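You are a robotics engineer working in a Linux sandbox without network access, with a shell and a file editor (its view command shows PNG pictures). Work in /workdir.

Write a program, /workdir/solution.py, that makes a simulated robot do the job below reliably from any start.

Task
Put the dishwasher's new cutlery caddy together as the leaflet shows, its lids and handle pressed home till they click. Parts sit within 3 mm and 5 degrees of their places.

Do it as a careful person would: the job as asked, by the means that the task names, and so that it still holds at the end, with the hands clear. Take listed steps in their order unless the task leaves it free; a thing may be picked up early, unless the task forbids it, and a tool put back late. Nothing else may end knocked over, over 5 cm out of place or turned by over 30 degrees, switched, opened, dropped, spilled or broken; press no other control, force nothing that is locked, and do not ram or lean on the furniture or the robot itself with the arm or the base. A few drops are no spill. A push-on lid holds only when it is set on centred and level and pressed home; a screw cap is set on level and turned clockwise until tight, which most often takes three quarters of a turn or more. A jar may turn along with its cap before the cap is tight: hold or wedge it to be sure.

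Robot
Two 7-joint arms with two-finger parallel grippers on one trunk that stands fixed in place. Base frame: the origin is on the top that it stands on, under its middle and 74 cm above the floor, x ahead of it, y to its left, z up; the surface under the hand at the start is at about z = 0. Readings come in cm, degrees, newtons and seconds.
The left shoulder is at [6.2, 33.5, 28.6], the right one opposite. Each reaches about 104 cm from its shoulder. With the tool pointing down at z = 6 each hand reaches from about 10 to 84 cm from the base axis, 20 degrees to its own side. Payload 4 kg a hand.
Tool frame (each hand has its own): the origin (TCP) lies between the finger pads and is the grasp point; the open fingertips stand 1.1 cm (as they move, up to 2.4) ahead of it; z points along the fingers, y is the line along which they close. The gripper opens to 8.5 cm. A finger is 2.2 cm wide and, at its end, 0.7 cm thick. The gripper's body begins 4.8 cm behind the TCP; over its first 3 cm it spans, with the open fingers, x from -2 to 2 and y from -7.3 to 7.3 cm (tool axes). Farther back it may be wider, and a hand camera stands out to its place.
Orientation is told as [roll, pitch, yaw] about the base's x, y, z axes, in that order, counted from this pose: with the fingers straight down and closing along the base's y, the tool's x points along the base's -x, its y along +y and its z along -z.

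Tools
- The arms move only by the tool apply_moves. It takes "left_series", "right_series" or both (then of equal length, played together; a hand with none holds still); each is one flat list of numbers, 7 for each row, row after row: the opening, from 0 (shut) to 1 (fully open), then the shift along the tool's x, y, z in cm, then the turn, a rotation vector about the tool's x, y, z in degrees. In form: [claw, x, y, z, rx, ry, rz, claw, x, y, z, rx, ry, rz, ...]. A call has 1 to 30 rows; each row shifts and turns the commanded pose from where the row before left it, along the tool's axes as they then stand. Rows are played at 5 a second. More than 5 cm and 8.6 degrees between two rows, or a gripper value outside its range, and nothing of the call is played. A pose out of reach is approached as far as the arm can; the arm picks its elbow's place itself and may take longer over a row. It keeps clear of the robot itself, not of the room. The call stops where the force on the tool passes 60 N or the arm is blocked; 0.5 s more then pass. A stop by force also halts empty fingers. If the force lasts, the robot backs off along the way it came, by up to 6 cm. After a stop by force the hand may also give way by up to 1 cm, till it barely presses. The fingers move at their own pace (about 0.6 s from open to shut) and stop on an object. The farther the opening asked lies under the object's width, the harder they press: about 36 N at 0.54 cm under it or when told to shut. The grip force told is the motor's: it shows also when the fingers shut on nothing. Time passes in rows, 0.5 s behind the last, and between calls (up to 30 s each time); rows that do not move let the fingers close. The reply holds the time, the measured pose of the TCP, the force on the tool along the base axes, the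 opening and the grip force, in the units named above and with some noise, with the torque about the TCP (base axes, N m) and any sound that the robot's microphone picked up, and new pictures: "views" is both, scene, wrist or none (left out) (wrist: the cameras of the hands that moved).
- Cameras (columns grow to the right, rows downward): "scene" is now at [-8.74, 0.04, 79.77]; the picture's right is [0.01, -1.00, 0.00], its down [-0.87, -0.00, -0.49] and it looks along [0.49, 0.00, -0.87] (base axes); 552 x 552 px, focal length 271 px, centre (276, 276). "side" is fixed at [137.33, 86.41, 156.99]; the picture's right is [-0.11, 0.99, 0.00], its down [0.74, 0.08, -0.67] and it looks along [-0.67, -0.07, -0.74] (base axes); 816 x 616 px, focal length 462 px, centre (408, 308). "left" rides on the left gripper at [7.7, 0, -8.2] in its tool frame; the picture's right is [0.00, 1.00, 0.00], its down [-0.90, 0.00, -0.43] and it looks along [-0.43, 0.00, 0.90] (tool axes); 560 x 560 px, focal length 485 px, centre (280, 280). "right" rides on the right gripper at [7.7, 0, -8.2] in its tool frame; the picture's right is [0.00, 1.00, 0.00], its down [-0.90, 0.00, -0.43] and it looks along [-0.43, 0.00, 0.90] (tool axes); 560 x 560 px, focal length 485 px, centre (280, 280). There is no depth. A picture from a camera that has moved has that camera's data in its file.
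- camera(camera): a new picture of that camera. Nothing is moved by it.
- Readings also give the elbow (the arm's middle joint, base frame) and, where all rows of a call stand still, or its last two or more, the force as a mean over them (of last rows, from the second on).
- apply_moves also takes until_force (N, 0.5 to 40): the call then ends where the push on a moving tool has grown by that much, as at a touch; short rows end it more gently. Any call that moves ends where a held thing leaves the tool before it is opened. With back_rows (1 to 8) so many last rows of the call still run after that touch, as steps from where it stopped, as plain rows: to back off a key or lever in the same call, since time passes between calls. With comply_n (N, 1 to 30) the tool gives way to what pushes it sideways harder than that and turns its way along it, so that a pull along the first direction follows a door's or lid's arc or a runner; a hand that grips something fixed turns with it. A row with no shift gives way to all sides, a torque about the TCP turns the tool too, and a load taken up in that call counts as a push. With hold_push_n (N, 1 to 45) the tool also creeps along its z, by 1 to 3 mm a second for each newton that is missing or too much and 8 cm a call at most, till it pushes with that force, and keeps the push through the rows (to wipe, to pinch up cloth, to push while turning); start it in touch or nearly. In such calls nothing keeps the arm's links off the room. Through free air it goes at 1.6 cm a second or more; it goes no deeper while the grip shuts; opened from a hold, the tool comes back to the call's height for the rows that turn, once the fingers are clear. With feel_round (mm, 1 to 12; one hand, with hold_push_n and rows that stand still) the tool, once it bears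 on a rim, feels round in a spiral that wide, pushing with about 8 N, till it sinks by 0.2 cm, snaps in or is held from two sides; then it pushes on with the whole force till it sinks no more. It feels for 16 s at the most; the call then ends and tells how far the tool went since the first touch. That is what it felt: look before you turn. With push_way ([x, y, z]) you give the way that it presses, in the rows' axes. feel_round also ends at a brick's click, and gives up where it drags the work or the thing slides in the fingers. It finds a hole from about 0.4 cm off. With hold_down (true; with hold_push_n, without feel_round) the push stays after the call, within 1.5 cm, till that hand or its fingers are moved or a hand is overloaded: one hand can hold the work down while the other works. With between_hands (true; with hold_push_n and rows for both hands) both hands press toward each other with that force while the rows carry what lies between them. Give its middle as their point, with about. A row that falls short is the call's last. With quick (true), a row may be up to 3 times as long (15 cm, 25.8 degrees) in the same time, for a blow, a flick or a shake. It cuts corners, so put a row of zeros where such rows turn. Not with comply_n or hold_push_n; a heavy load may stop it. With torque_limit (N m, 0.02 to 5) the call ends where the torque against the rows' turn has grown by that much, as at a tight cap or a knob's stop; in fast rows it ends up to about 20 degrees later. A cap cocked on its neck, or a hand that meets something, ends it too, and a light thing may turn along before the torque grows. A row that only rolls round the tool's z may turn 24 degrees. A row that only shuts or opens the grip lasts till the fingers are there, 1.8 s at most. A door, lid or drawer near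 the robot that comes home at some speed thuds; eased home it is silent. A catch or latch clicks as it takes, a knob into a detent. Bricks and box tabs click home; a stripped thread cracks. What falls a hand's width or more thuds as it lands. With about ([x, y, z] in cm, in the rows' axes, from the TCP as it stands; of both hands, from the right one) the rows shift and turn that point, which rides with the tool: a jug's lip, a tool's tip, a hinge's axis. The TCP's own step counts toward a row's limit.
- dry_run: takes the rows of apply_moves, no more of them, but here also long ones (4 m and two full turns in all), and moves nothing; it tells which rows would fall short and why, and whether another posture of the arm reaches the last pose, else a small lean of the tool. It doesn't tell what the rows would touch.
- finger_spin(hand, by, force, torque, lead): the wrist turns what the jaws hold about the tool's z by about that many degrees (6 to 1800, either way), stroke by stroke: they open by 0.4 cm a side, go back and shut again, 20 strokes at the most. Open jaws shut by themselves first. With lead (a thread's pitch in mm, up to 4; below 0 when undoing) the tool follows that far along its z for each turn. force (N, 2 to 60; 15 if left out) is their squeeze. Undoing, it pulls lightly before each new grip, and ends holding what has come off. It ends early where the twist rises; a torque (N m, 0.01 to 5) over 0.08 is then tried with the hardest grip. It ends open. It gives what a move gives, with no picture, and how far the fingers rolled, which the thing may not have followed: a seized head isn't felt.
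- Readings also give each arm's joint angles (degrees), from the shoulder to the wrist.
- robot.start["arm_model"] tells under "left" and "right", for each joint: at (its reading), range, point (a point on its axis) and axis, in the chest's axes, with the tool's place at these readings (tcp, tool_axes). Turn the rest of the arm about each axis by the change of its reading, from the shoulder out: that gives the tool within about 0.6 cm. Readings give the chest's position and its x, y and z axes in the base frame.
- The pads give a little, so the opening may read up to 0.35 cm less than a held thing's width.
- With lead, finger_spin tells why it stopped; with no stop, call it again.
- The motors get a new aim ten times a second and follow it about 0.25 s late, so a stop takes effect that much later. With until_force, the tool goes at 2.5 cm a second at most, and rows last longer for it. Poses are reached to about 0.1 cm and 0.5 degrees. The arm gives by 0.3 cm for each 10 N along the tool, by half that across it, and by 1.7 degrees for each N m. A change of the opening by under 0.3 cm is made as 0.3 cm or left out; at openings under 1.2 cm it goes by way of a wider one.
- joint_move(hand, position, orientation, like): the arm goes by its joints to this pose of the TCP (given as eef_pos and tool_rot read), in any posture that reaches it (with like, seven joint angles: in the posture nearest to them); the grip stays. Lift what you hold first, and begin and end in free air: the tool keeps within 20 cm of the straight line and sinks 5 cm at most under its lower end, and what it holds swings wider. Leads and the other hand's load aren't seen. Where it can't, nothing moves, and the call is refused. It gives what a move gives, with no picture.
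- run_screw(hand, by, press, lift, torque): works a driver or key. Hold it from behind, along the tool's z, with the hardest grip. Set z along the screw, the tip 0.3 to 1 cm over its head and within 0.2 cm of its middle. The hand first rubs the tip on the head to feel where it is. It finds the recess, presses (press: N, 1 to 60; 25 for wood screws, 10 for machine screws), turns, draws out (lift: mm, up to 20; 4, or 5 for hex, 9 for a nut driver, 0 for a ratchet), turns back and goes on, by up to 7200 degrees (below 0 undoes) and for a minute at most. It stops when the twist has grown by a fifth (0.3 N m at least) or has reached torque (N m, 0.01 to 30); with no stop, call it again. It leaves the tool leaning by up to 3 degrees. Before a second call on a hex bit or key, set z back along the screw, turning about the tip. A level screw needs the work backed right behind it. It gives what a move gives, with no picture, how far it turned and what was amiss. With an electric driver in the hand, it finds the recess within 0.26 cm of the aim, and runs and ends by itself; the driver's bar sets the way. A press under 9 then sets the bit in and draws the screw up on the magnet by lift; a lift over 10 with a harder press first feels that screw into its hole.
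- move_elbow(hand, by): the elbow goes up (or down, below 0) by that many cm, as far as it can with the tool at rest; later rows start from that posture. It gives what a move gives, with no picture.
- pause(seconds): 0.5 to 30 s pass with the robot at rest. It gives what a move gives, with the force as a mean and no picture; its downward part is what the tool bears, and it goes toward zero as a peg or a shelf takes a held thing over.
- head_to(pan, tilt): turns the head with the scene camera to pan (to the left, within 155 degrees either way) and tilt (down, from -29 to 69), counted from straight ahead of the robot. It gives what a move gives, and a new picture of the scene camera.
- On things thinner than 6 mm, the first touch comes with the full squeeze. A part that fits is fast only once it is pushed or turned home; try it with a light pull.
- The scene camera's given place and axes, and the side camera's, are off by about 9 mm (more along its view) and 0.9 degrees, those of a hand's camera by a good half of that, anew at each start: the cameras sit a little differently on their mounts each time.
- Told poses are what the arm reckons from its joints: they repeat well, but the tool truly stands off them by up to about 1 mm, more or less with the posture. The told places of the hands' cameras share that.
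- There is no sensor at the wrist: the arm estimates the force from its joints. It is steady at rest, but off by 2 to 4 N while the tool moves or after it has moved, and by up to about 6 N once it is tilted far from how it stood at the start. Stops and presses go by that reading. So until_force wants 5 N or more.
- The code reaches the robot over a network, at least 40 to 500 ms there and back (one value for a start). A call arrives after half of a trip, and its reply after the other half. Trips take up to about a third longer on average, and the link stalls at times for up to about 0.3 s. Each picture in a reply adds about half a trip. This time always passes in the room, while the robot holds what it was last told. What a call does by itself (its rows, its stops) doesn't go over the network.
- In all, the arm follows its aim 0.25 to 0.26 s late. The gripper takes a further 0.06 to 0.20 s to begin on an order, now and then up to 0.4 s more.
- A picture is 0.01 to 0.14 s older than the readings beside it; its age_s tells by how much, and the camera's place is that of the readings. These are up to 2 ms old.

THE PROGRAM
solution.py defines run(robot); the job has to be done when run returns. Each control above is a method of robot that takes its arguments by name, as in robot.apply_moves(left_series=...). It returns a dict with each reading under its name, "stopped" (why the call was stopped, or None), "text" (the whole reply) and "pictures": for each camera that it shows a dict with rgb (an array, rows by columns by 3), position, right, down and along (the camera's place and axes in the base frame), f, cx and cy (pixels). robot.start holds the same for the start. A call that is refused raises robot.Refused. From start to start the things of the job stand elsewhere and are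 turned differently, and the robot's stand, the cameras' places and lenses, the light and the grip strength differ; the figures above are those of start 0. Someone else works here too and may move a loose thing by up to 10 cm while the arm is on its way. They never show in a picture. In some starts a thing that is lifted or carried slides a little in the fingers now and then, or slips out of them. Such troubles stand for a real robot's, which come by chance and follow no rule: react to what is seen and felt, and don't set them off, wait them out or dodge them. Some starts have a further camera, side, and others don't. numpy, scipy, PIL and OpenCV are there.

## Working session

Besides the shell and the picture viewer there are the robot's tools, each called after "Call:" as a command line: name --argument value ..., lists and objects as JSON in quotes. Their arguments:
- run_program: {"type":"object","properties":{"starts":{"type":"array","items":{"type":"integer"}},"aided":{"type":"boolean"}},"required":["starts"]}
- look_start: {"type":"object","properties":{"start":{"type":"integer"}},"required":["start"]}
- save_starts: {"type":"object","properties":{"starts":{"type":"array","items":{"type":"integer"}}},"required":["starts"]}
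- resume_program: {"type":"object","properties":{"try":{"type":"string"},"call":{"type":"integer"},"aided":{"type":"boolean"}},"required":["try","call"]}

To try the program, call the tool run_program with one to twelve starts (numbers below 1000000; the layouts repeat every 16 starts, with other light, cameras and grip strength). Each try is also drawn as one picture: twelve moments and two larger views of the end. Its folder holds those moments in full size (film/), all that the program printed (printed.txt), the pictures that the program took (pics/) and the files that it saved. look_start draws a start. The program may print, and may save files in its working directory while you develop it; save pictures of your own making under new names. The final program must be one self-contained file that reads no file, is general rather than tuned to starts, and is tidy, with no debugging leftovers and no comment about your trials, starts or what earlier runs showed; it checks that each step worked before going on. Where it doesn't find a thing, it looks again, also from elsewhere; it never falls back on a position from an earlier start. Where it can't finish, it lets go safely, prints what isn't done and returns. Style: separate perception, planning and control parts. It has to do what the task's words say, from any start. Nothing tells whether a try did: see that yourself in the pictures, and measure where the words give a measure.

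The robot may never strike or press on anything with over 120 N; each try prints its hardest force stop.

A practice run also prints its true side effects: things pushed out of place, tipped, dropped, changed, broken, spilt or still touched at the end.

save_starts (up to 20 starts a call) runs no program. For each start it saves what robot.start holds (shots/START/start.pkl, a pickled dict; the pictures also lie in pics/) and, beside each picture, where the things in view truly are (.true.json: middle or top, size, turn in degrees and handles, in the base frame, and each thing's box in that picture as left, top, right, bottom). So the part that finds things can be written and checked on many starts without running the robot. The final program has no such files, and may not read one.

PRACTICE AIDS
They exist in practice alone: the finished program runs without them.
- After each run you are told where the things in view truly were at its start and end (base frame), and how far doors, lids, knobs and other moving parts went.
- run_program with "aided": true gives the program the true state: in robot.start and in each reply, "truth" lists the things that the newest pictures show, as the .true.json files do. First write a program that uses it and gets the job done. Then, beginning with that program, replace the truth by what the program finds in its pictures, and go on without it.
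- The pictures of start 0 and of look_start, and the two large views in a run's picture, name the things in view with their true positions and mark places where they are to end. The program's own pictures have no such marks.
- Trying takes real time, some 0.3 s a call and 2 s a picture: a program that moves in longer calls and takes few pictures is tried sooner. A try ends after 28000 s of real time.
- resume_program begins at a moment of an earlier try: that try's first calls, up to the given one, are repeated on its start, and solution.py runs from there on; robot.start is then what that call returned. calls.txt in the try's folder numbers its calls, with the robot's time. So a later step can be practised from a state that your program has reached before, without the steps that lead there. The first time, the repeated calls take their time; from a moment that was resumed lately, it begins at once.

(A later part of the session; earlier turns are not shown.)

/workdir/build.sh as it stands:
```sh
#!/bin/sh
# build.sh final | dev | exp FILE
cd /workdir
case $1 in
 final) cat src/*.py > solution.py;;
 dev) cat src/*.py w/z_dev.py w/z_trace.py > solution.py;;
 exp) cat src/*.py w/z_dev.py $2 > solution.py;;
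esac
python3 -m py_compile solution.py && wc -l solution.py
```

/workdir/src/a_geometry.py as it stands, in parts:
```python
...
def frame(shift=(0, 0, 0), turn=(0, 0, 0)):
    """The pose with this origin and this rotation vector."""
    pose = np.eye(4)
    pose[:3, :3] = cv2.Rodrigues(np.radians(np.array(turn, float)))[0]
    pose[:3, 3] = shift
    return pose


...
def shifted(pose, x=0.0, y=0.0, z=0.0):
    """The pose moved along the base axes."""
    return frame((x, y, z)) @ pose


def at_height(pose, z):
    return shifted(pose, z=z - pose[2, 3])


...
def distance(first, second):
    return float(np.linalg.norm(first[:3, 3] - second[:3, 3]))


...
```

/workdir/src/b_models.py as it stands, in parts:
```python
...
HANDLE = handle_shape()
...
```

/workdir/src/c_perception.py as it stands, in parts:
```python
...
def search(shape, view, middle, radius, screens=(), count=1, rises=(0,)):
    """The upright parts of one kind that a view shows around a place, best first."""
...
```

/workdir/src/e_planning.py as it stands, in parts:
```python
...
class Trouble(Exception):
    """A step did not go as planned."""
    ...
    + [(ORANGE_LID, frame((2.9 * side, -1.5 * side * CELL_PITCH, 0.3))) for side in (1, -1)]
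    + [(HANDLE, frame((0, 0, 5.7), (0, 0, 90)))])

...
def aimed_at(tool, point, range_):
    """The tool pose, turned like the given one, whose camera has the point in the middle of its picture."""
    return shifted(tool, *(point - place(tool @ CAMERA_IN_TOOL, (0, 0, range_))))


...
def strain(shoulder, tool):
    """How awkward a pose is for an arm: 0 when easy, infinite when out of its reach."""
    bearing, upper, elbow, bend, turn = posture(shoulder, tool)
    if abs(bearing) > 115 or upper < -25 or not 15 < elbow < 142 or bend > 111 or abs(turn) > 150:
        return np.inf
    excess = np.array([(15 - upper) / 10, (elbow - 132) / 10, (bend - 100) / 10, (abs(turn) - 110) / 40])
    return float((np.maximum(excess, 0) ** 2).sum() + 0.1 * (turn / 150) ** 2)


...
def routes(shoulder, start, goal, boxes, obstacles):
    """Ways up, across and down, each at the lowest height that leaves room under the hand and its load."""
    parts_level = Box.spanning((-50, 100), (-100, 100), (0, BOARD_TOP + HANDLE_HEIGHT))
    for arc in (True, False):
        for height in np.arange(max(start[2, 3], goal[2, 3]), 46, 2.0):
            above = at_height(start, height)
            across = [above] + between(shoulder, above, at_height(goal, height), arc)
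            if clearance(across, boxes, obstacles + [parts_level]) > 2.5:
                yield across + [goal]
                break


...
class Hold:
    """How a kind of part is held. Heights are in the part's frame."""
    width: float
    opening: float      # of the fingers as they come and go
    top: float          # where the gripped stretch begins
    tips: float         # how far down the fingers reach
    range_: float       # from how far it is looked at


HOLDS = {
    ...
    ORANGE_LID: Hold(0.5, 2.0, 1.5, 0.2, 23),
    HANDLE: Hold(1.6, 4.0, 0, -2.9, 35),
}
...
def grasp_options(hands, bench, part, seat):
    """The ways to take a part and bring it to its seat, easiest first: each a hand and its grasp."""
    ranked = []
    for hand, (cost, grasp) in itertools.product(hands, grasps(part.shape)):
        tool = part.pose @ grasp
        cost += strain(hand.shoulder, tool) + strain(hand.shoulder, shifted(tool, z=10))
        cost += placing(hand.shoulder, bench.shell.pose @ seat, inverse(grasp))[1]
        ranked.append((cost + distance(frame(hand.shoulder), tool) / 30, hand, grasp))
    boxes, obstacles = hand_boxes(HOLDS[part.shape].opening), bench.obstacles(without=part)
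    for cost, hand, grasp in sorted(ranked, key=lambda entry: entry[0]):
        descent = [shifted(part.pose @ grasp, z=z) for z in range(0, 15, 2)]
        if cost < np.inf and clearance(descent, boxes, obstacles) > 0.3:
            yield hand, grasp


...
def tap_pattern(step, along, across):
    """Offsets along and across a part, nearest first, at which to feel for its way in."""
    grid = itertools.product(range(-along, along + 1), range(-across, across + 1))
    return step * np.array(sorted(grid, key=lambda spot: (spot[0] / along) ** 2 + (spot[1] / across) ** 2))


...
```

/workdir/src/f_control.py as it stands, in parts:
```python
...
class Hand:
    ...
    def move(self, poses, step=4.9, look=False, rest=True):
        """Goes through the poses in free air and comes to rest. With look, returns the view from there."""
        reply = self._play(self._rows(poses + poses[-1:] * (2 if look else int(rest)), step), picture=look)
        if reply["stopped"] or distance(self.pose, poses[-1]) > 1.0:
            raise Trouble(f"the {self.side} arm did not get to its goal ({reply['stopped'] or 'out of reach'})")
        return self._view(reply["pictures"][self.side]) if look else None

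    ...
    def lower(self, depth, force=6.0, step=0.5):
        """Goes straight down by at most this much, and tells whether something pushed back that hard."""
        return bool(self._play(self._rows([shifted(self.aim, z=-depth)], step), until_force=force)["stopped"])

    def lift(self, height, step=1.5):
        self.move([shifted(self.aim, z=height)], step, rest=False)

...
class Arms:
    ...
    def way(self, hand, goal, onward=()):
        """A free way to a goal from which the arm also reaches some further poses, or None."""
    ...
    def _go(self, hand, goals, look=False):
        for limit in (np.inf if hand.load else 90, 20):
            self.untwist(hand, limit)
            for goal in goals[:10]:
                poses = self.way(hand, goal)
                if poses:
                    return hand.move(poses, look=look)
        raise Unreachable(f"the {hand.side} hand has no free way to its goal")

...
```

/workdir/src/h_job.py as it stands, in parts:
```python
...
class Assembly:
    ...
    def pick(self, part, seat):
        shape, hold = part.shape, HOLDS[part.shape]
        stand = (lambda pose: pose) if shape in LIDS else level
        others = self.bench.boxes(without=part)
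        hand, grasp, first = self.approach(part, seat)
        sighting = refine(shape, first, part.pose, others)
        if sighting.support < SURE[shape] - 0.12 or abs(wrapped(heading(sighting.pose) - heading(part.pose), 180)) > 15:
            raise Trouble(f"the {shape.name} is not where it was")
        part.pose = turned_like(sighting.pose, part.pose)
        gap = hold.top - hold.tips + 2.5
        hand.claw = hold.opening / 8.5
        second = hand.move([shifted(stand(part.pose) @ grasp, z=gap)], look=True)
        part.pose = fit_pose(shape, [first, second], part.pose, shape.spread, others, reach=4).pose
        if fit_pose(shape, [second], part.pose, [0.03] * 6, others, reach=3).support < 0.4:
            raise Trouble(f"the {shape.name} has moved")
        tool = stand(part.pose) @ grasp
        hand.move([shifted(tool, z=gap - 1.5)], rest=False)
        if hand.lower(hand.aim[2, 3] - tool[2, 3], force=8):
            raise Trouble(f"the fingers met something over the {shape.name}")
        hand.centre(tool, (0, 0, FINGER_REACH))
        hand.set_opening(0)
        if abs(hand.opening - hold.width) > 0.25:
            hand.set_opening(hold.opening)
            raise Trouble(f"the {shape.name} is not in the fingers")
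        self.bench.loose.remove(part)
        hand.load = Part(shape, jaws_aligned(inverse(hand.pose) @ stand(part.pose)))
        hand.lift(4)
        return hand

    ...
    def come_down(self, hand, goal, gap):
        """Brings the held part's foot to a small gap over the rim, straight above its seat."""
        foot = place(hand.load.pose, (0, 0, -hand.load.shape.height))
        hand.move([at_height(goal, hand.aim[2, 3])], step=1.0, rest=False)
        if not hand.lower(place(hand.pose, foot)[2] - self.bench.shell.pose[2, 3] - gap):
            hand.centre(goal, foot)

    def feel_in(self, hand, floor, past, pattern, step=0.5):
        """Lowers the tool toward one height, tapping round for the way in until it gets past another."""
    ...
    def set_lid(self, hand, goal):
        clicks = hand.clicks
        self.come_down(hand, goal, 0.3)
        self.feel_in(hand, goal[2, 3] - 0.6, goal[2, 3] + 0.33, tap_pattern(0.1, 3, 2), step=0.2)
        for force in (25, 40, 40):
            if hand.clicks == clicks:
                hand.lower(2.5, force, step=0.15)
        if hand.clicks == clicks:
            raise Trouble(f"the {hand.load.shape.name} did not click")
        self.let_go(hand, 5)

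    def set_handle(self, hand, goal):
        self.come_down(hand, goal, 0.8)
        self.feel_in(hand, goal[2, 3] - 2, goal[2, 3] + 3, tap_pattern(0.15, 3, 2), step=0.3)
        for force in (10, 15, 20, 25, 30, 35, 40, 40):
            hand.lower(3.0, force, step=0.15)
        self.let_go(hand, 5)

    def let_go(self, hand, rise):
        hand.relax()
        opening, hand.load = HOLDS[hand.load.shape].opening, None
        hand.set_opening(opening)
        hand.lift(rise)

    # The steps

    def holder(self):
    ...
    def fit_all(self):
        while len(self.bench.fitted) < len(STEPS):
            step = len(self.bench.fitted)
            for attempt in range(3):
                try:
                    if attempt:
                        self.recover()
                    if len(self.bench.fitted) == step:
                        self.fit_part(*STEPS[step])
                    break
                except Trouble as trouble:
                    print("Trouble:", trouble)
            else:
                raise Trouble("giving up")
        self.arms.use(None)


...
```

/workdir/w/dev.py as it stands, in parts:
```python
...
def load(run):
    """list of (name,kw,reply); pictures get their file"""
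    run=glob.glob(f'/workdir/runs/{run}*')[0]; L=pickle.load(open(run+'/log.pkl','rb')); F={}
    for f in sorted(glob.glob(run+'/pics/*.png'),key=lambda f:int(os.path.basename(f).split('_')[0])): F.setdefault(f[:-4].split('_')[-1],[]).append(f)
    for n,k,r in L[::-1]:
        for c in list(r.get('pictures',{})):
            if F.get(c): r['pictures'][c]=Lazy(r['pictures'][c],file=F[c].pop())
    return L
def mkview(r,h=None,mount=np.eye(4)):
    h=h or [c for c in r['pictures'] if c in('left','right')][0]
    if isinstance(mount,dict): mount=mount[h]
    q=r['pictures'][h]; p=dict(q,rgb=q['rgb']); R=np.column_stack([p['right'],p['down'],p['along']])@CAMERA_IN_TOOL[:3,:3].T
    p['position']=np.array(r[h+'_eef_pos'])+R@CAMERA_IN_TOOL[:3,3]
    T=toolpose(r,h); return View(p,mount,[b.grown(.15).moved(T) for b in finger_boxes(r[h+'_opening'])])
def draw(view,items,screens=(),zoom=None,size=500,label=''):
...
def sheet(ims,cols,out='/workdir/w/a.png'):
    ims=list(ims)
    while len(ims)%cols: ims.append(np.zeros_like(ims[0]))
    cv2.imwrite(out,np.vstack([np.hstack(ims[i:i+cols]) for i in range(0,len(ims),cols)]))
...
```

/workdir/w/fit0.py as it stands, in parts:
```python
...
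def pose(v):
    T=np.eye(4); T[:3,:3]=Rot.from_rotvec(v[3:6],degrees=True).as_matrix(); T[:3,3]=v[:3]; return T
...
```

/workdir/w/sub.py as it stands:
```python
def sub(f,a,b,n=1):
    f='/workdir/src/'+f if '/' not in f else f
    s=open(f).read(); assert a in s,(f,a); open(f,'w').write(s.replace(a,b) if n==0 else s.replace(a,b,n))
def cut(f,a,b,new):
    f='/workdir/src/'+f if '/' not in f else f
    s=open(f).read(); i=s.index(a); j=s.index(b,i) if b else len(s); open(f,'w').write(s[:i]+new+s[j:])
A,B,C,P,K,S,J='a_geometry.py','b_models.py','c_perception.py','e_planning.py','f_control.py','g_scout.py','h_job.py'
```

Call:
run_program --starts '[16,18,21,20]' --aided true

```text
start 16: the program ran to its end; ended at 650 s after 319 calls; force stops 0; side effects: none; picture: runs/016_start16/film.png
truly, at the start (base frame, cm): long divider middle [37.8, -28.0, 5.3], turned -90.0 degrees; cross divider middle [26.5, -28.8, 5.3], turned -90.0 degrees; cross divider middle [26.5, -19.3, 5.3], turned -90.0 degrees; cross divider middle [26.5, -37.8, 5.3], turned -90.0 degrees; blue grid lid middle [31.2, 39.0, 2.0], turned -116.0 degrees; blue grid lid middle [22.2, 38.3, 2.0], turned 87.0 degrees; blue grid lid middle [41.0, 34.5, 2.0], turned -90.0 degrees; blue grid lid middle [35.3, 25.0, 2.0], turned 65.0 degrees; orange grid lid middle [20.4, 9.7, 2.0], turned -73.0 degrees; orange grid lid middle [22.3, -10.5, 2.0], turned 41.0 degrees; caddy handle middle [45.0, -26.0, 5.9], turned -90.0 degrees; cutlery caddy shell middle [36.0, 0.0, 5.6], turned -90.0 degrees; caddy leaflet middle [59.5, 0.0, 13.3], turned -90.0 degrees; brown parts board middle [33.5, 0.0, 1.5], turned -90.0 degrees
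truly, at the end (base frame, cm): long divider middle [35.9, -0.3, 5.7], turned -90.0 degrees; cross divider middle [36.0, 5.6, 5.7], turned -90.0 degrees; cross divider middle [35.9, -0.3, 5.7], turned -90.0 degrees; cross divider middle [35.9, -6.3, 5.7], turned -90.0 degrees; blue grid lid middle [33.0, -3.3, 10.9], turned -90.0 degrees; blue grid lid middle [33.0, 2.6, 10.9], turned 90.0 degrees; blue grid lid middle [38.8, 2.6, 10.9], turned -90.0 degrees; blue grid lid middle [38.8, -3.3, 10.9], turned 90.0 degrees; orange grid lid middle [33.0, 8.5, 10.9], turned -90.0 degrees; orange grid lid middle [38.8, -9.2, 10.9], turned -90.0 degrees; caddy handle middle [35.9, -0.3, 12.9], turned -90.0 degrees; teal t-shirt middle [31.1, -56.7, 3.2], its own corners (two of the hem, then the upper outer ends) [[31.5, -64.6, 0.1], [30.7, -57.4, 0.1], [40.9, -51.8, 0.1], [23.4, -62.2, 0.1]], the middle of its top edge [33.3, -48.3, 0.5], 21% lying open
calls 319 real 775 cpu 30

start 18: the program ran to its end; ended at 574 s after 240 calls; force stops 0; side effects: none; picture: runs/016_start18/film.png
truly, at the start (base frame, cm): long divider middle [37.8, -23.0, 5.3], turned -90.0 degrees; cross divider middle [26.5, -23.8, 5.3], turned -90.0 degrees; cross divider middle [26.5, -14.3, 5.3], turned -90.0 degrees; cross divider middle [26.5, -32.8, 5.3], turned -90.0 degrees; blue grid lid middle [33.0, 30.3, 2.0], turned 113.0 degrees; blue grid lid middle [16.8, 42.6, 1.6], turned 98.0 degrees; blue grid lid middle [41.0, 39.5, 2.0], turned -90.0 degrees; blue grid lid middle [31.7, 43.9, 2.0], turned -12.0 degrees; orange grid lid middle [22.7, 7.5, 2.0], turned -90.0 degrees; orange grid lid middle [17.1, -7.1, 1.7], turned 143.0 degrees; caddy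 handle middle [45.0, -21.0, 5.9], turned -90.0 degrees; cutlery caddy shell middle [36.0, 5.0, 5.6], turned -90.0 degrees; brown parts board middle [33.5, 5.0, 1.5], turned -90.0 degrees; caddy leaflet middle [60.4, 6.2, 13.3], turned -90.0 degrees
truly, at the end (base frame, cm): long divider middle [36.1, 5.1, 5.7], turned -90.0 degrees; cross divider middle [26.6, -28.1, 3.2], turned 171.0 degrees; cross divider middle [36.1, 5.1, 5.7], turned -90.0 degrees; cross divider middle [36.0, 10.9, 5.7], turned -90.0 degrees; blue grid lid middle [33.0, 30.3, 2.0], turned 113.0 degrees; blue grid lid middle [16.8, 42.6, 1.6], turned 98.0 degrees; blue grid lid middle [41.0, 39.5, 2.0], turned -90.0 degrees; blue grid lid middle [31.7, 43.9, 2.0], turned -12.0 degrees; orange grid lid middle [22.7, 7.5, 2.0], turned -90.0 degrees; orange grid lid middle [17.1, -7.1, 1.7], turned 143.0 degrees; caddy handle middle [45.0, -21.0, 5.9], turned -90.0 degrees; teal t-shirt middle [31.1, -51.7, 3.2], its own corners (two of the hem, then the upper outer ends) [[31.5, -59.6, 0.1], [30.7, -52.4, 0.1], [40.9, -46.8, 0.1], [23.4, -57.2, 0.1]], the middle of its top edge [33.3, -43.3, 0.5], 21% lying open
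EXC Trouble('giving up')
calls 240 real 611 cpu 66

start 21: the program ran to its end; ended at 756 s after 474 calls; force stops 0; side effects: none; picture: runs/016_start21/film.png
truly, at the start (base frame, cm): long divider middle [37.8, -23.0, 5.3], turned -90.0 degrees; cross divider middle [26.5, -23.8, 5.3], turned -90.0 degrees; cross divider middle [26.5, -14.3, 5.3], turned -90.0 degrees; cross divider middle [26.5, -32.8, 5.3], turned -90.0 degrees; blue grid lid middle [38.6, 47.2, 1.7], turned 93.0 degrees; blue grid lid middle [26.1, 46.4, 1.9], turned 22.0 degrees; blue grid lid middle [41.0, 39.5, 2.0], turned -90.0 degrees; blue grid lid middle [41.0, 29.0, 2.0], turned -90.0 degrees; orange grid lid middle [22.1, 10.4, 2.0], turned -18.0 degrees; orange grid lid middle [13.1, -11.2, 1.2], turned 111.0 degrees; caddy handle middle [45.0, -21.0, 5.9], turned -90.0 degrees; caddy leaflet middle [59.5, 5.0, 13.3], turned -90.0 degrees; cutlery caddy shell middle [36.0, 5.0, 5.6], turned -90.0 degrees; brown parts board middle [33.5, 5.0, 1.5], turned -90.0 degrees
truly, at the end (base frame, cm): long divider middle [35.6, 3.1, 5.7], turned -90.0 degrees; cross divider middle [35.6, 9.0, 5.7], turned -90.0 degrees; cross divider middle [35.6, 3.2, 5.7], turned -90.0 degrees; cross divider middle [35.7, -2.7, 5.7], turned -90.0 degrees; blue grid lid middle [32.7, 6.1, 10.9], turned 90.0 degrees; blue grid lid middle [32.7, 0.2, 10.9], turned -90.0 degrees; blue grid lid middle [38.5, 6.1, 10.9], turned -90.0 degrees; blue grid lid middle [38.5, 0.2, 10.9], turned -90.0 degrees; orange grid lid middle [38.5, -5.7, 10.9], turned 90.0 degrees; orange grid lid middle [32.6, 12.0, 10.9], turned -90.0 degrees; caddy handle middle [35.6, 3.2, 12.9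], turned -90.0 degrees; teal t-shirt middle [31.1, -51.7, 3.2], its own corners (two of the hem, then the upper outer ends) [[31.5, -59.6, 0.1], [30.7, -52.4, 0.1], [40.9, -46.8, 0.1], [23.4, -57.2, 0.1]], the middle of its top edge [33.3, -43.3, 0.5], 21% lying open
calls 474 real 947 cpu 40

start 20: the program ran to its end; ended at 607 s after 327 calls; force stops 0; side effects: none; picture: runs/016_start20/film.png
truly, at the start (base frame, cm): long divider middle [32.8, -28.0, 5.3], turned -90.0 degrees; cross divider middle [21.5, -28.8, 5.3], turned -90.0 degrees; cross divider middle [21.5, -19.3, 5.3], turned -90.0 degrees; cross divider middle [21.5, -37.8, 5.3], turned -90.0 degrees; blue grid lid middle [27.7, 40.5, 2.0], turned -156.0 degrees; blue grid lid middle [15.8, 41.8, 1.7], turned -148.0 degrees; blue grid lid middle [35.4, 31.9, 2.0], turned 7.0 degrees; blue grid lid middle [36.0, 24.0, 2.0], turned -90.0 degrees; orange grid lid middle [17.4, 5.4, 2.0], turned -88.0 degrees; orange grid lid middle [8.1, -17.0, 1.2], turned 14.0 degrees; caddy handle middle [40.0, -26.0, 5.9], turned -90.0 degrees; caddy leaflet middle [54.5, 0.0, 13.3], turned -90.0 degrees; cutlery caddy shell middle [31.0, 0.0, 5.6], turned -90.0 degrees; brown parts board middle [28.5, 0.0, 1.5], turned -90.0 degrees
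truly, at the end (base frame, cm): long divider middle [30.9, -0.5, 5.7], turned -90.0 degrees; cross divider middle [30.9, 5.5, 5.7], turned -90.0 degrees; cross divider middle [30.9, -0.5, 5.7], turned -90.0 degrees; cross divider middle [30.9, -6.3, 5.7], turned -90.0 degrees; blue grid lid middle [28.0, -3.4, 10.9], turned -91.0 degrees; blue grid lid middle [28.0, 2.5, 10.9], turned 90.0 degrees; blue grid lid middle [33.8, 2.5, 10.9], turned 90.0 degrees; blue grid lid middle [33.8, -3.4, 10.9], turned -90.0 degrees; orange grid lid middle [33.8, -9.3, 10.9], turned -90.0 degrees; orange grid lid middle [28.0, 8.4, 10.9], turned 90.0 degrees; caddy handle middle [30.9, -0.5, 12.9], turned -90.0 degrees; teal t-shirt middle [26.1, -56.7, 3.2], its own corners (two of the hem, then the upper outer ends) [[26.5, -64.6, 0.1], [25.7, -57.4, 0.1], [35.9, -51.8, 0.1], [18.4, -62.2, 0.1]], the middle of its top edge [28.3, -48.3, 0.5], 21% lying open
calls 327 real 756 cpu 35
```

```bash
cd /workdir; cat > w/sum.py <<'EOF'
import sys,re,glob
# compact summary of traces: per step the slide, taps, sounds, troubles
for run in sys.argv[1:]:
  for d in sorted(glob.glob(f'/workdir/runs/{run}*')):
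    T=open(d+'/trace.txt').read().split('\n'); print('##',d.split('/')[-1],' '.join(re.findall(r'misfit \S+ \d','\n'.join(T))).replace('misfit ',''),'untwists',sum('untwist' in l for l in T))
    steps=[[]]
    for l in T:
        if l.startswith('=='): steps.append([])
        steps[-1].append(l)
    for s in steps:
        o=''
        if s and s[0].startswith('=='): o=s[0][3:9]+' '+s[0].split('] ')[1].split(' t')[0].replace('# ','#')
        rel=lambda l:np.array(re.search(r'rel \[(.*?)\]',l).group(1).split(),float)
        import numpy as np
        a=[l for l in s if 'lift(4.0)' in l and 'rel' in l]; b=[l for l in s if ' hover ' in l and 'rel' in l]
        if a and b:
            dd=rel(b[-1])-rel(a[0]); o+=f" {a[0].split()[3]} slide {dd[0]:.1f},{dd[2]:.1f} tilt {re.search(r'tilt (\d+)',b[-1]).group(1)}"
        n=sum(('HIT' in l and ',6)' in l) for l in s); o+=f' taps {n}' if n else ''
        o+=''.join(' '+m for l in s for m in re.findall(r"'heard': '(.*?)'",l))
        for k,t in (('refine','r'),('fit\\[pick\\]','p'),('held','h'),('fit\\[hover\\]','v'),('fit\\[seated\\]','s')):
            v=[m for l in s for m in re.findall(k+r' [a-z ]+ (\d\.\d\d)',l)]
            if v and s[0].startswith('=='): o+=f' {t}'+'/'.join(x[1:] if x[0]=='0' else '1' for x in v[:3])
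        o+=''.join('\n      '+l.strip()[:150] for l in s if l.startswith('Trouble') or 'Error' in l or ('!!' in l and 'as much as was asked' not in l))
        if o: print('  ',o)
EOF
python3 w/sum.py 016; grep -A30 "^== handle" runs/016_start16/trace.txt | cut -c1-250
```

```text
## 016_start16 0.30 5 0.29 5 untwists 0
   long d #41 r slide 0.0,0.0 tilt 0 taps 2 r.97/.98 p.82/.79 v.99 s.97
   cross  #61 r slide 0.1,-0.0 tilt 0 taps 1 r.98/.98 p.90/.88 v.98 s.99
   cross  #83 l slide -0.0,0.0 tilt 0 taps 1 r.98/.98 p.85/.75 v.94 s.85
   cross  #108 r slide -0.0,0.1 tilt 0 taps 1 r.97/.98 p.93/.90 v.97 s.80
   blue l #134 l slide 0.1,-0.0 tilt 0 taps 1 snap r.98/.97 p.95/.96 h.95 v.97 s.94
   blue l #156 l slide -0.0,0.0 tilt 0 taps 1 snap r.97/.97 p.95/.95 h.91 v.92 s.96
   blue l #175 l slide 0.0,-0.0 tilt 0 taps 1 snap r.97/.96 p.96/.95 h.92 v.98 s.95
   blue l #197 l slide 0.1,-0.0 tilt 0 taps 1 snap r.95/.97 p.93/.94 h.91 v.98 s.94
   orange #219 r slide 0.0,-0.0 tilt 0 taps 1 snap r.97/.97 p.90/.95 h.92 v.89 s.96
   orange #242 l slide -0.1,0.0 tilt 0 taps 1 snap r.97/.97 p.91/.90 h.90 v.92 s.96
   handle #263 r slide 0.0,0.0 tilt 0 taps 10 snap r.80/.94 p.84/.95 v.97 s.51
## 016_start18 0.70 5 0.59 5 untwists 2
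   long d #37 r slide -0.1,-0.1 tilt 0 taps 2 r.97/.98 p.79/.81 v.99 s.99
   cross  #60 r slide -0.0,0.5 tilt 0 taps 1 r.98/.98 p.90/.84 v.96 s.99
   cross  #84 r.98/.97/.70 p.82/.82
      !! 97 200.5 stopped in row 5 (left hand): the held thing left the tool; the commanded pose is now the measured one {}
      Trouble: the cross divider slipped out of the fingers
   cross  #140 r slide 0.1,0.0 tilt 1 taps 1 r.88/.98 p.81/.77 v.95 s.81
   cross  #164 r.98/.97/.97
      Trouble: no cross divider was found
   cross  #203 r.97/.98/.98
      Trouble: no cross divider was found
   cross  #240
      Trouble: no cross divider was found
## 016_start20 0.40 5 0.34 5 untwists 1
   long d #39 r slide -0.0,0.1 tilt 0 taps 2 r.84/.96 p.74/.89 v.98 s.96
   cross  #63 l slide -0.0,-0.1 tilt 0 taps 5 r.96/.96 p.93/.93 v.94 s.95
   cross  #97 l slide 0.0,0.0 tilt 0 taps 1 r.80/.95 p.87/.95 v.92 s.76
   cross  #122 r slide -0.1,0.0 tilt 0 taps 1 r.95/.97 p.85/.90 v.94 s.73
   blue l #147 l slide 0.1,0.0 tilt 1 taps 1 snap r.97/.95 p.86/.93 h.87 v.93 s.91
   blue l #169 l slide -0.1,0.0 tilt 0 taps 1 snap r.96/.94 p.82/.91 h.81 v.86 s.88
   blue l #189 l slide 0.0,0.0 tilt 0 taps 1 snap r.92/.96 p.89/.91 h.92 v.93 s.86
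   blue l #208 l slide 0.0,0.0 tilt 0 taps 1 snap r.92/.94 p.89/.88 h.89 v.60 s.86
   orange #227 l slide -0.0,-0.0 tilt 0 taps 1 snap r.98/.95 p.94/.94 h.90 v.66 s.95
   orange #248 l slide 0.1,0.1 tilt 1 taps 1 snap r.97/.95 p.93/.96 h.87 v.84 s.95
   handle #269 r slide -0.0,-0.0 tilt 0 taps 10 snap r.77/.92 p.66/.93 v.91 s.50
## 016_start21 0.28 5 0.42 5 untwists 1
   long d #37 r slide 0.0,-0.0 tilt 0 taps 2 r.92/.98 p.91/.91 v.99 s.98
   cross  #60 r slide -0.1,-0.1 tilt 0 taps 1 r.97/.97 p.85/.79 v.98 s.97
   cross  #81 r slide -0.1,-0.0 tilt 0 taps 1 r.82/.97 p.81/.83 v.96 s.76
   cross  #104 r.97/.92/.86
      !! 109 217.0 None {'left hand out of reach, approached as far as the arm can': 'row 23 (row 23: joint 4 at its end (1 is at the shoulder); short by 2.
      Trouble: the left arm did not get to its goal (out of reach)
   cross  #123 r slide -0.0,-0.0 tilt 0 taps 1 r.98/.97 p.79/.82 v.96 s.76
   blue l #155 l slide 0.1,0.0 tilt 0 taps 1 snap r.98/.97 p.96/.94 h.94 v.95 s.95
   blue l #175 l slide 0.1,-0.0 tilt 0 taps 1 snap r.97/.96 p.94/.95 h.88 v.89 s.94
   blue l #193 l slide -0.1,0.0 tilt 0 taps 1 snap r.97/.97 p.95/.96 h.95 v.98 s.90
   blue l #213 l slide 0.1,-0.0 tilt 0 taps 1 snap r.97/.97 p.93/.95 h.88 v.97 s.93
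   orange #234 l slide 0.1,-0.0 tilt 1 taps 1 snap r.96/.97 p.92/.94 h.89 v.81 s.97
   orange #254 l slide 0.1,-0.0 tilt 0 taps 1 snap r.92/.96 p.92/.96 h.92 v.91 s.97
   handle #274 r slide 0.0,0.0 tilt 0 taps 35 r.77/.96 p.82/.92 v.93
      Trouble: the handle does not go in
   handle #400 taps 18 snap r.91 v.93 s.37
== handle [0.00 0.00 5.70] # 263 t 545.9
      #267 refine handle 0.80/181 at[45.02 -25.51 10.98] h-89.9 t2.0
      #268 fit[pick] handle 0.84/281 d[-0.01 -0.03 -0.01 1.80 0.01 -0.05] at[44.99 -25.50 10.97]
      #268 fit[pick] handle 0.95/100 d[0.00 -0.00 -0.01 0.00 -0.00 -0.01] at[44.99 -25.50 10.97]
   #270 t=561.9 lower(3.90,8) free r [45.04 -25.53 10.33] rot[-0.4, -0.2, -90.0] F[-1.7 -1.6 1.4] o=3.96
   #270 t=561.9 centre err[0.03 -0.04] rot[0.4 -0.2 0.1] r [45.04 -25.53 10.33] rot[-0.4, -0.2, -90.0] F[-1.7 -1.6 1.4] o=3.96
   #271 t=563.3 opening(0.0) r [45.02 -25.56 10.30] rot[-0.4, 0.3, -90.0] F[-1.6 -0.8 1.0] o=1.56
   #272 t=564.7 lift(4.0) r [45.00 -25.56 14.32] rot[-0.4, 0.3, -90.0] F[-0.9 -1.6 -1.0] o=1.56 | true [45.0, -26.0, 9.9] yaw -90.0 tilt 0 rel [-0.46 0.03 4.42]
      grip [0.06 0.00 -0.67 0.47 0.00 -180.00] [-3.7, 25.7, -19.1, 109.1, 10.6, 47.3, 69.1]
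      #274 fit[hover] shell 0.97/100 d[0.04 0.00 0.01 0.00 -0.00 0.21] at[35.98 0.04 10.32]
   #274 t=568.4 hover r [36.03 -0.07 22.72] rot[-0.3, 0.4, -90.2] F[-1.1 0.1 -1.7] o=1.56 | true [36.0, -0.5, 18.3] yaw -90.0 tilt 0 rel [-0.46 -0.01 4.42]
      grip [0.06 0.00 -0.67 0.47 0.00 -180.00] [29.0, 25.2, -26.4, 92.5, 11.5, 64.9, 31.7] goal [35.98 -0.02 15.34]
   #276 t=571.4 lower(2.06,6) free r [36.04 -0.06 20.58] rot[-0.3, 0.4, -90.2] F[-1.4 1.6 -2.0] o=1.56 | true [36.0, -0.5, 16.2] yaw -90.0 tilt 0 rel [-0.47 -0.02 4.38]
   #276 t=571.4 centre err[0.01 -0.02] rot[0.3 0.1 0.0] r [36.04 -0.06 20.58] rot[-0.3, 0.4, -90.2] F[-1.4 1.6 -2.0] o=1.56 | true [36.0, -0.5, 16.2] yaw -90.0 tilt 0 rel [-0.47 -0.02 4.38]
   #277 t=573.2 lower(7.43,6) HIT r [36.11 0.04 19.80] rot[-0.3, 0.4, -90.2] F[-1.3 0.9 0.1] o=1.56 | true [36.1, -0.4, 15.4] yaw -90.0 tilt 0 rel [-0.47 0.01 4.40]
   #280 t=576.9 lower(6.71,6) HIT r [35.99 0.05 19.82] rot[0.2, 0.4, -90.2] F[-2.1 0.6 0.4] o=1.56 | true [36.0, -0.4, 15.4] yaw -90.0 tilt 1 rel [-0.48 -0.00 4.42]
   #283 t=580.7 lower(6.73,6) HIT r [35.96 -0.10 19.94] rot[0.0, 0.4, -90.2] F[-1.3 0.8 -1.8] o=1.56 | true [35.9, -0.6, 15.5] yaw -90.0 tilt 0 rel [-0.53 -0.06 4.44]
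   #286 t=584.5 lower(6.85,6) HIT r [35.80 -0.02 19.81] rot[0.0, 0.1, -90.2] F[-0.9 0.4 -1.9] o=1.56 | true [35.8, -0.5, 15.4] yaw -90.0 tilt 0 rel [-0.49 0.00 4.41]
   #289 t=588.1 lower(6.72,6) HIT r [36.12 -0.08 19.80] rot[0.0, 0.1, -90.1] F[-2.9 -0.4 -0.7] o=1.56 | true [36.1, -0.5, 15.4] yaw -90.0 tilt 0 rel [-0.43 -0.02 4.40]
   #292 t=591.9 lower(6.71,6) HIT r [35.89 0.21 19.74] rot[0.0, 0.6, -90.1] F[-3.5 0.2 -1.6] o=1.56 | true [35.9, -0.2, 15.3] yaw -90.0 tilt 0 rel [-0.46 0.01 4.44]
   #295 t=595.7 lower(6.65,6) HIT r [36.10 0.01 19.79] rot[0.0, 0.1, -90.2] F[-3.3 -1.6 -1.3] o=1.56 | true [36.1, -0.4, 15.4] yaw -90.0 tilt 0 rel [-0.42 0.00 4.39]
   #298 t=599.4 lower(6.70,6) HIT r [35.80 -0.09 19.80] rot[0.0, 0.2, -90.1] F[-1.3 -2.0 -0.1] o=1.56 | true [35.8, -0.6, 15.4] yaw -90.0 tilt 0 rel [-0.53 0.00 4.40]
   #301 t=603.2 lower(6.71,6) HIT r [36.14 -0.12 19.80] rot[0.0, 0.1, -90.2] F[-1.5 -0.2 -0.4] o=1.56 | true [36.1, -0.6, 15.4] yaw -90.0 tilt 0 rel [-0.49 -0.04 4.40]
   #304 t=608.6 lower(6.71,6) HIT r [35.95 0.27 17.40] rot[0.1, 0.1, -90.1] F[-1.5 -2.3 -1.2] o=1.56 | true [35.9, -0.2, 13.0] yaw -90.0 tilt 0 rel [-0.48 -0.06 4.40]
   #305 t=610.4 lower(3.00,10) HIT r [35.98 0.24 17.42] rot[0.1, 0.3, -90.1] F[-2.2 -0.6 -0.4] o=1.56 | true [36.0, -0.2, 13.0] yaw -90.0 tilt 0 rel [-0.46 0.01 4.42]
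   !! 306 612.6 stopped in row 7 (right hand): the force on the tool changed by as much as was asked; the commanded pose now lies on the row's line, as far along as the tool got {'heard': 'snap'}
   #306 t=612.6 lower(3.00,15) HIT r [35.96 0.30 17.30] rot[0.2, 0.2, -90.1] F[-1.6 -0.6 -0.9] o=1.56 | true [35.9, -0.2, 12.9] yaw -90.0 tilt 0 rel [-0.52 -0.07 4.40]
   #307 t=615.1 lower(3.00,20) HIT r [35.95 0.23 17.29] rot[0.0, 0.4, -90.1] F[-2.1 -2.1 -0.2] o=1.56 | true [35.9, -0.2, 12.9] yaw -90.0 tilt 0 rel [-0.46 -0.05 4.39]
   #308 t=617.8 lower(3.00,25) HIT r [35.94 0.21 17.29] rot[0.1, 0.4, -90.0] F[-1.9 -2.7 0.1] o=1.56 | true [35.9, -0.3, 12.9] yaw -90.0 tilt 0 rel [-0.54 -0.05 4.39]
   #309 t=620.8 lower(3.00,30) HIT r [35.93 0.15 17.31] rot[0.1, 0.5, -90.0] F[-3.0 -5.1 1.0] o=1.56 | true [35.9, -0.3, 12.9] yaw -90.0 tilt 0 rel [-0.49 -0.04 4.41]
   #310 t=624.3 lower(3.00,35) HIT r [35.91 0.11 17.27] rot[0.4, 0.7, -90.0] F[-2.9 -4.8 2.1] o=1.56 | true [35.9, -0.4, 12.9] yaw -90.0 tilt 0 rel [-0.56 -0.04 4.36]
```

```bash
cd /workdir; grep -A14 "^== cross divider.*# 84" runs/016_start18/trace.txt | cut -c1-250; grep -B1 -A3 "!! 109" runs/016_start21/trace.txt | cut -c1-300; grep "survey #\|handle 0" runs/016_start16/trace.txt | cut -c1-420; cat > w/t5.py <<'EOF'
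exec(open('/workdir/w/dev.py').read())
ims=[]
for run in ('016_start16','016_start21','016_start20'):
    L=load(run); st=pickle.load(open(sorted(glob.glob(f'runs/{run}/state*.pkl'))[0],'rb')); M=dict(left=st['mounts'][0],right=st['mounts'][1])
    T=open(f'runs/{run}/trace.txt').read().split('== handle')[1].split('\n')
    i=int([l for l in T if 'refine handle' in l][0].split()[0][1:]); r=L[i][2]; v=mkview(r,mount=M)
    t=[t for t in r['truth'] if 'handle' in t['name']][0]; pose=frame((*t['centre'][:2],11),(0,0,90))
    ims.append(draw(v,[(HANDLE,pose)],zoom='all',size=560))
sheet(ims,3)
EOF
python3 w/t5.py
```

```text
== cross divider [0.00 5.90 -0.05] # 84 t 177.5
      #89 refine cross divider 0.98/118 at[26.43 -23.63 9.90] h-0.3 t1.7
      #90 fit[pick] cross divider 0.82/236 d[0.01 -0.02 -0.01 0.18 0.11 -0.01] at[26.44 -23.65 9.89]
      #90 fit[pick] cross divider 0.82/118 d[0.02 -0.01 0.01 -0.00 0.00 0.00] at[26.47 -23.66 9.91]
   #92 t=195.3 lower(4.68,8) free l [26.68 -23.71 8.76] rot[0.0, 0.1, 179.8] F[-0.9 0.1 0.5] o=2.2
   #93 t=196.3 centre err[-0.04 0.05] rot[0.0 0.1 -0.1] l [26.40 -23.60 8.82] rot[0.0, 0.1, 179.8] F[-0.6 -0.1 -0.1] o=2.2
   #94 t=197.7 opening(0.0) l [26.39 -23.82 8.84] rot[0.7, 0.1, 179.9] F[0.4 -3.9 0.1] o=0.4
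   #95 t=198.9 lift(4.0) l [26.45 -23.54 12.83] rot[0.0, 0.1, 179.9] F[0.1 1.2 -0.8] o=0.4 | true [26.5, -23.6, 9.3] yaw -90.0 tilt 0 rel [0.04 0.06 3.53]
      grip [0.05 0.00 -1.06 -0.00 -0.10 -0.00] [59.7, 50.5, -22.6, 65.1, 18.8, 67.7, -81.7]
   !! 97 200.5 stopped in row 5 (left hand): the held thing left the tool; the commanded pose is now the measured one {}
Trouble: the cross divider slipped out of the fingers
   #98 t=201.5 lift(2.6) l [27.81 -21.46 26.02] rot[0.0, 0.1, 179.9] F[-0.2 1.7 -0.2] o=0.0
      #100 refine shell 0.97/414 at[36.02 5.14 10.36] h-0.3 t0.0
      #104 refine cross divider 0.70/118 at[44.12 -26.45 9.90] h-89.7 t0.6
      #104 refine cross divider 0.65/118 at[44.11 -23.23 9.90] h-89.7 t0.1
== cross divider [0.00 -5.90 -0.05] # 104 t 205.4
   !! 109 217.0 None {'left hand out of reach, approached as far as the arm can': 'row 23 (row 23: joint 4 at its end (1 is at the shoulder); short by 2.3 cm and 0.0 degrees)'}
Trouble: the left arm did not get to its goal (out of reach)
      #112 refine shell 0.97/412 at[36.02 4.94 10.34] h-0.0 t0.0
      #116 refine cross divider 0.92/118 at[26.47 -32.64 9.90] h-0.5 t2.8
      #37 refine handle 0.83/182 at[45.01 -25.96 10.98] h-90.0 t0.9
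   survey # 41 [('blue lid', '[35.4 25.0 1.6]'), ('orange lid', '[20.4 9.8 1.5]'), ('orange lid', '[22.2 -10.5 1.5]'), ('blue lid', '[41.1 34.4 1.6]'), ('blue lid', '[22.2 38.3 1.5]'), ('blue lid', '[31.3 39.0 1.6]'), ('long divider', '[37.7 -28.0 9.9]'), ('cross divider', '[26.5 -28.7 9.9]'), ('handle', '[45.0 -26.0 11.0]'), ('cross divider', '[26.5 -19.2 9.9]'), ('cross divider', '[26.6 -37.6 9.9]')]
      #267 refine handle 0.80/181 at[45.02 -25.51 10.98] h-89.9 t2.0
      #268 fit[pick] handle 0.84/281 d[-0.01 -0.03 -0.01 1.80 0.01 -0.05] at[44.99 -25.50 10.97]
      #268 fit[pick] handle 0.95/100 d[0.00 -0.00 -0.01 0.00 -0.00 -0.01] at[44.99 -25.50 10.97]
      #317 fit[seated] handle 0.51/130 d[0.03 0.01 0.05 0.00 0.05 -0.01] at[35.94 -0.27 16.07]
```

View /workdir/w/a.png

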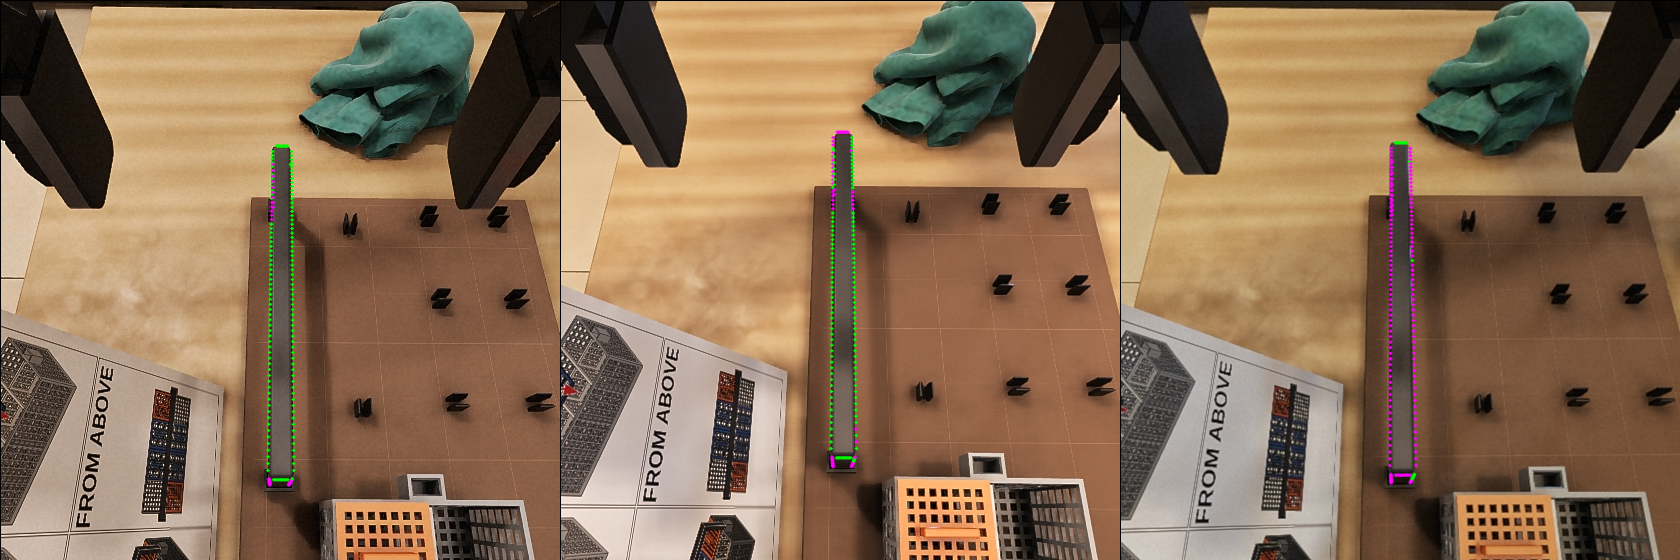

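```bash
cd /workdir
grep -h -A1 "opening(0.0)" runs/016_start*/trace.txt | grep "HIT" | awk '{print $8}' | tr '\n' ' '; python3 - <<'EOF'
exec(open('/workdir/w/sub.py').read())
sub(P,"frame((0, 0, 5.7), (0, 0, 90))","frame((0, 0, 7.7), (0, 0, 90))")
sub(P,"(elbow - 132) / 10, (bend","(elbow - 132) / 10, (50 - elbow) / 15, (bend")
sub(P,"np.array([(15 - upper) / 10, (elbow - 132) / 10, (50 - elbow) / 15, (bend - 100) / 10, (abs(turn) - 110) / 40])","np.array([(15 - upper) / 10, (elbow - 132) / 10, (50 - elbow) / 15, (bend - 100) / 10,\n                       (abs(turn) - 110) / 40])")
sub(P,"not 15 < elbow < 142","not 25 < elbow < 142")
sub(P,"distance(frame(hand.shoulder), tool) / 30","distance(frame(hand.shoulder), tool) / 15")
sub(P,"""    range_: float       # from how far it is looked at
""","""    range_: float       # from how far it is looked at
    looks: tuple = (0,)     # and with the hand turned by how much from the grasp
""")
sub(P,"Hold(1.6, 4.0, 0, -2.9, 35)","Hold(1.6, 4.0, 0, -2.9, 33, (90, -90))")
sub(P,"46, 2.0):","46, 1.0):")
cut(J,"                tool = part.pose @ grasp\n                hand.claw","        raise Unreachable",'''                tool = part.pose @ grasp
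                overs = [aimed_at(frame(turn=(0, 0, turn)) @ tool, part.pose[:3, 3], hold.range_) for turn in hold.looks]
                over = min(overs, key=lambda pose: strain(hand.shoulder, pose))
                hand.claw = 1.0
                poses = self.arms.way(hand, over, [shifted(tool, z=5), tool])
                if poses:
                    return hand, grasp, hand.move(poses, look=True)
''')
sub(J,"""        second = hand.move([shifted(stand(part.pose) @ grasp, z=gap)], look=True)""","""        close = shifted(stand(part.pose) @ grasp, z=gap)
        second = hand.move([at_height(close, max(hand.aim[2, 3] - 8, close[2, 3])), close], look=True)""")
cut(J,"    def set_handle","    def let_go",'''    def set_handle(self, hand, goal):
        clicks = hand.clicks
        self.come_down(hand, goal, 0.8)
        self.feel_in(hand, goal[2, 3] - 1, goal[2, 3] + 1.2, tap_pattern(0.17, 3, 1), step=0.3)
        self.press_home(hand, clicks)

    def press_home(self, hand, clicks):
        for force in (25, 40, 40):
            if hand.clicks == clicks:
                hand.lower(2.5, force, step=0.15)
        if hand.clicks == clicks:
            raise Trouble(f"the {hand.load.shape.name} did not click")
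        self.let_go(hand, 5)

''')
sub(J,"""        for force in (25, 40, 40):
            if hand.clicks == clicks:
                hand.lower(2.5, force, step=0.15)
        if hand.clicks == clicks:
            raise Trouble(f"the {hand.load.shape.name} did not click")
        self.let_go(hand, 5)

    def set_handle""","""        self.press_home(hand, clicks)

    def set_handle""")
sub(J,"for attempt in range(3):","for attempt in range(2):")
EOF
./build.sh dev
```

```text
12.64] 12.82] 12.65] 12.83] 12.68] 12.77] 12.87] 12.76] 12.66] 12.67] 12.89] 12.59] 12.67] 12.74] 12.79] 1307 solution.py
```

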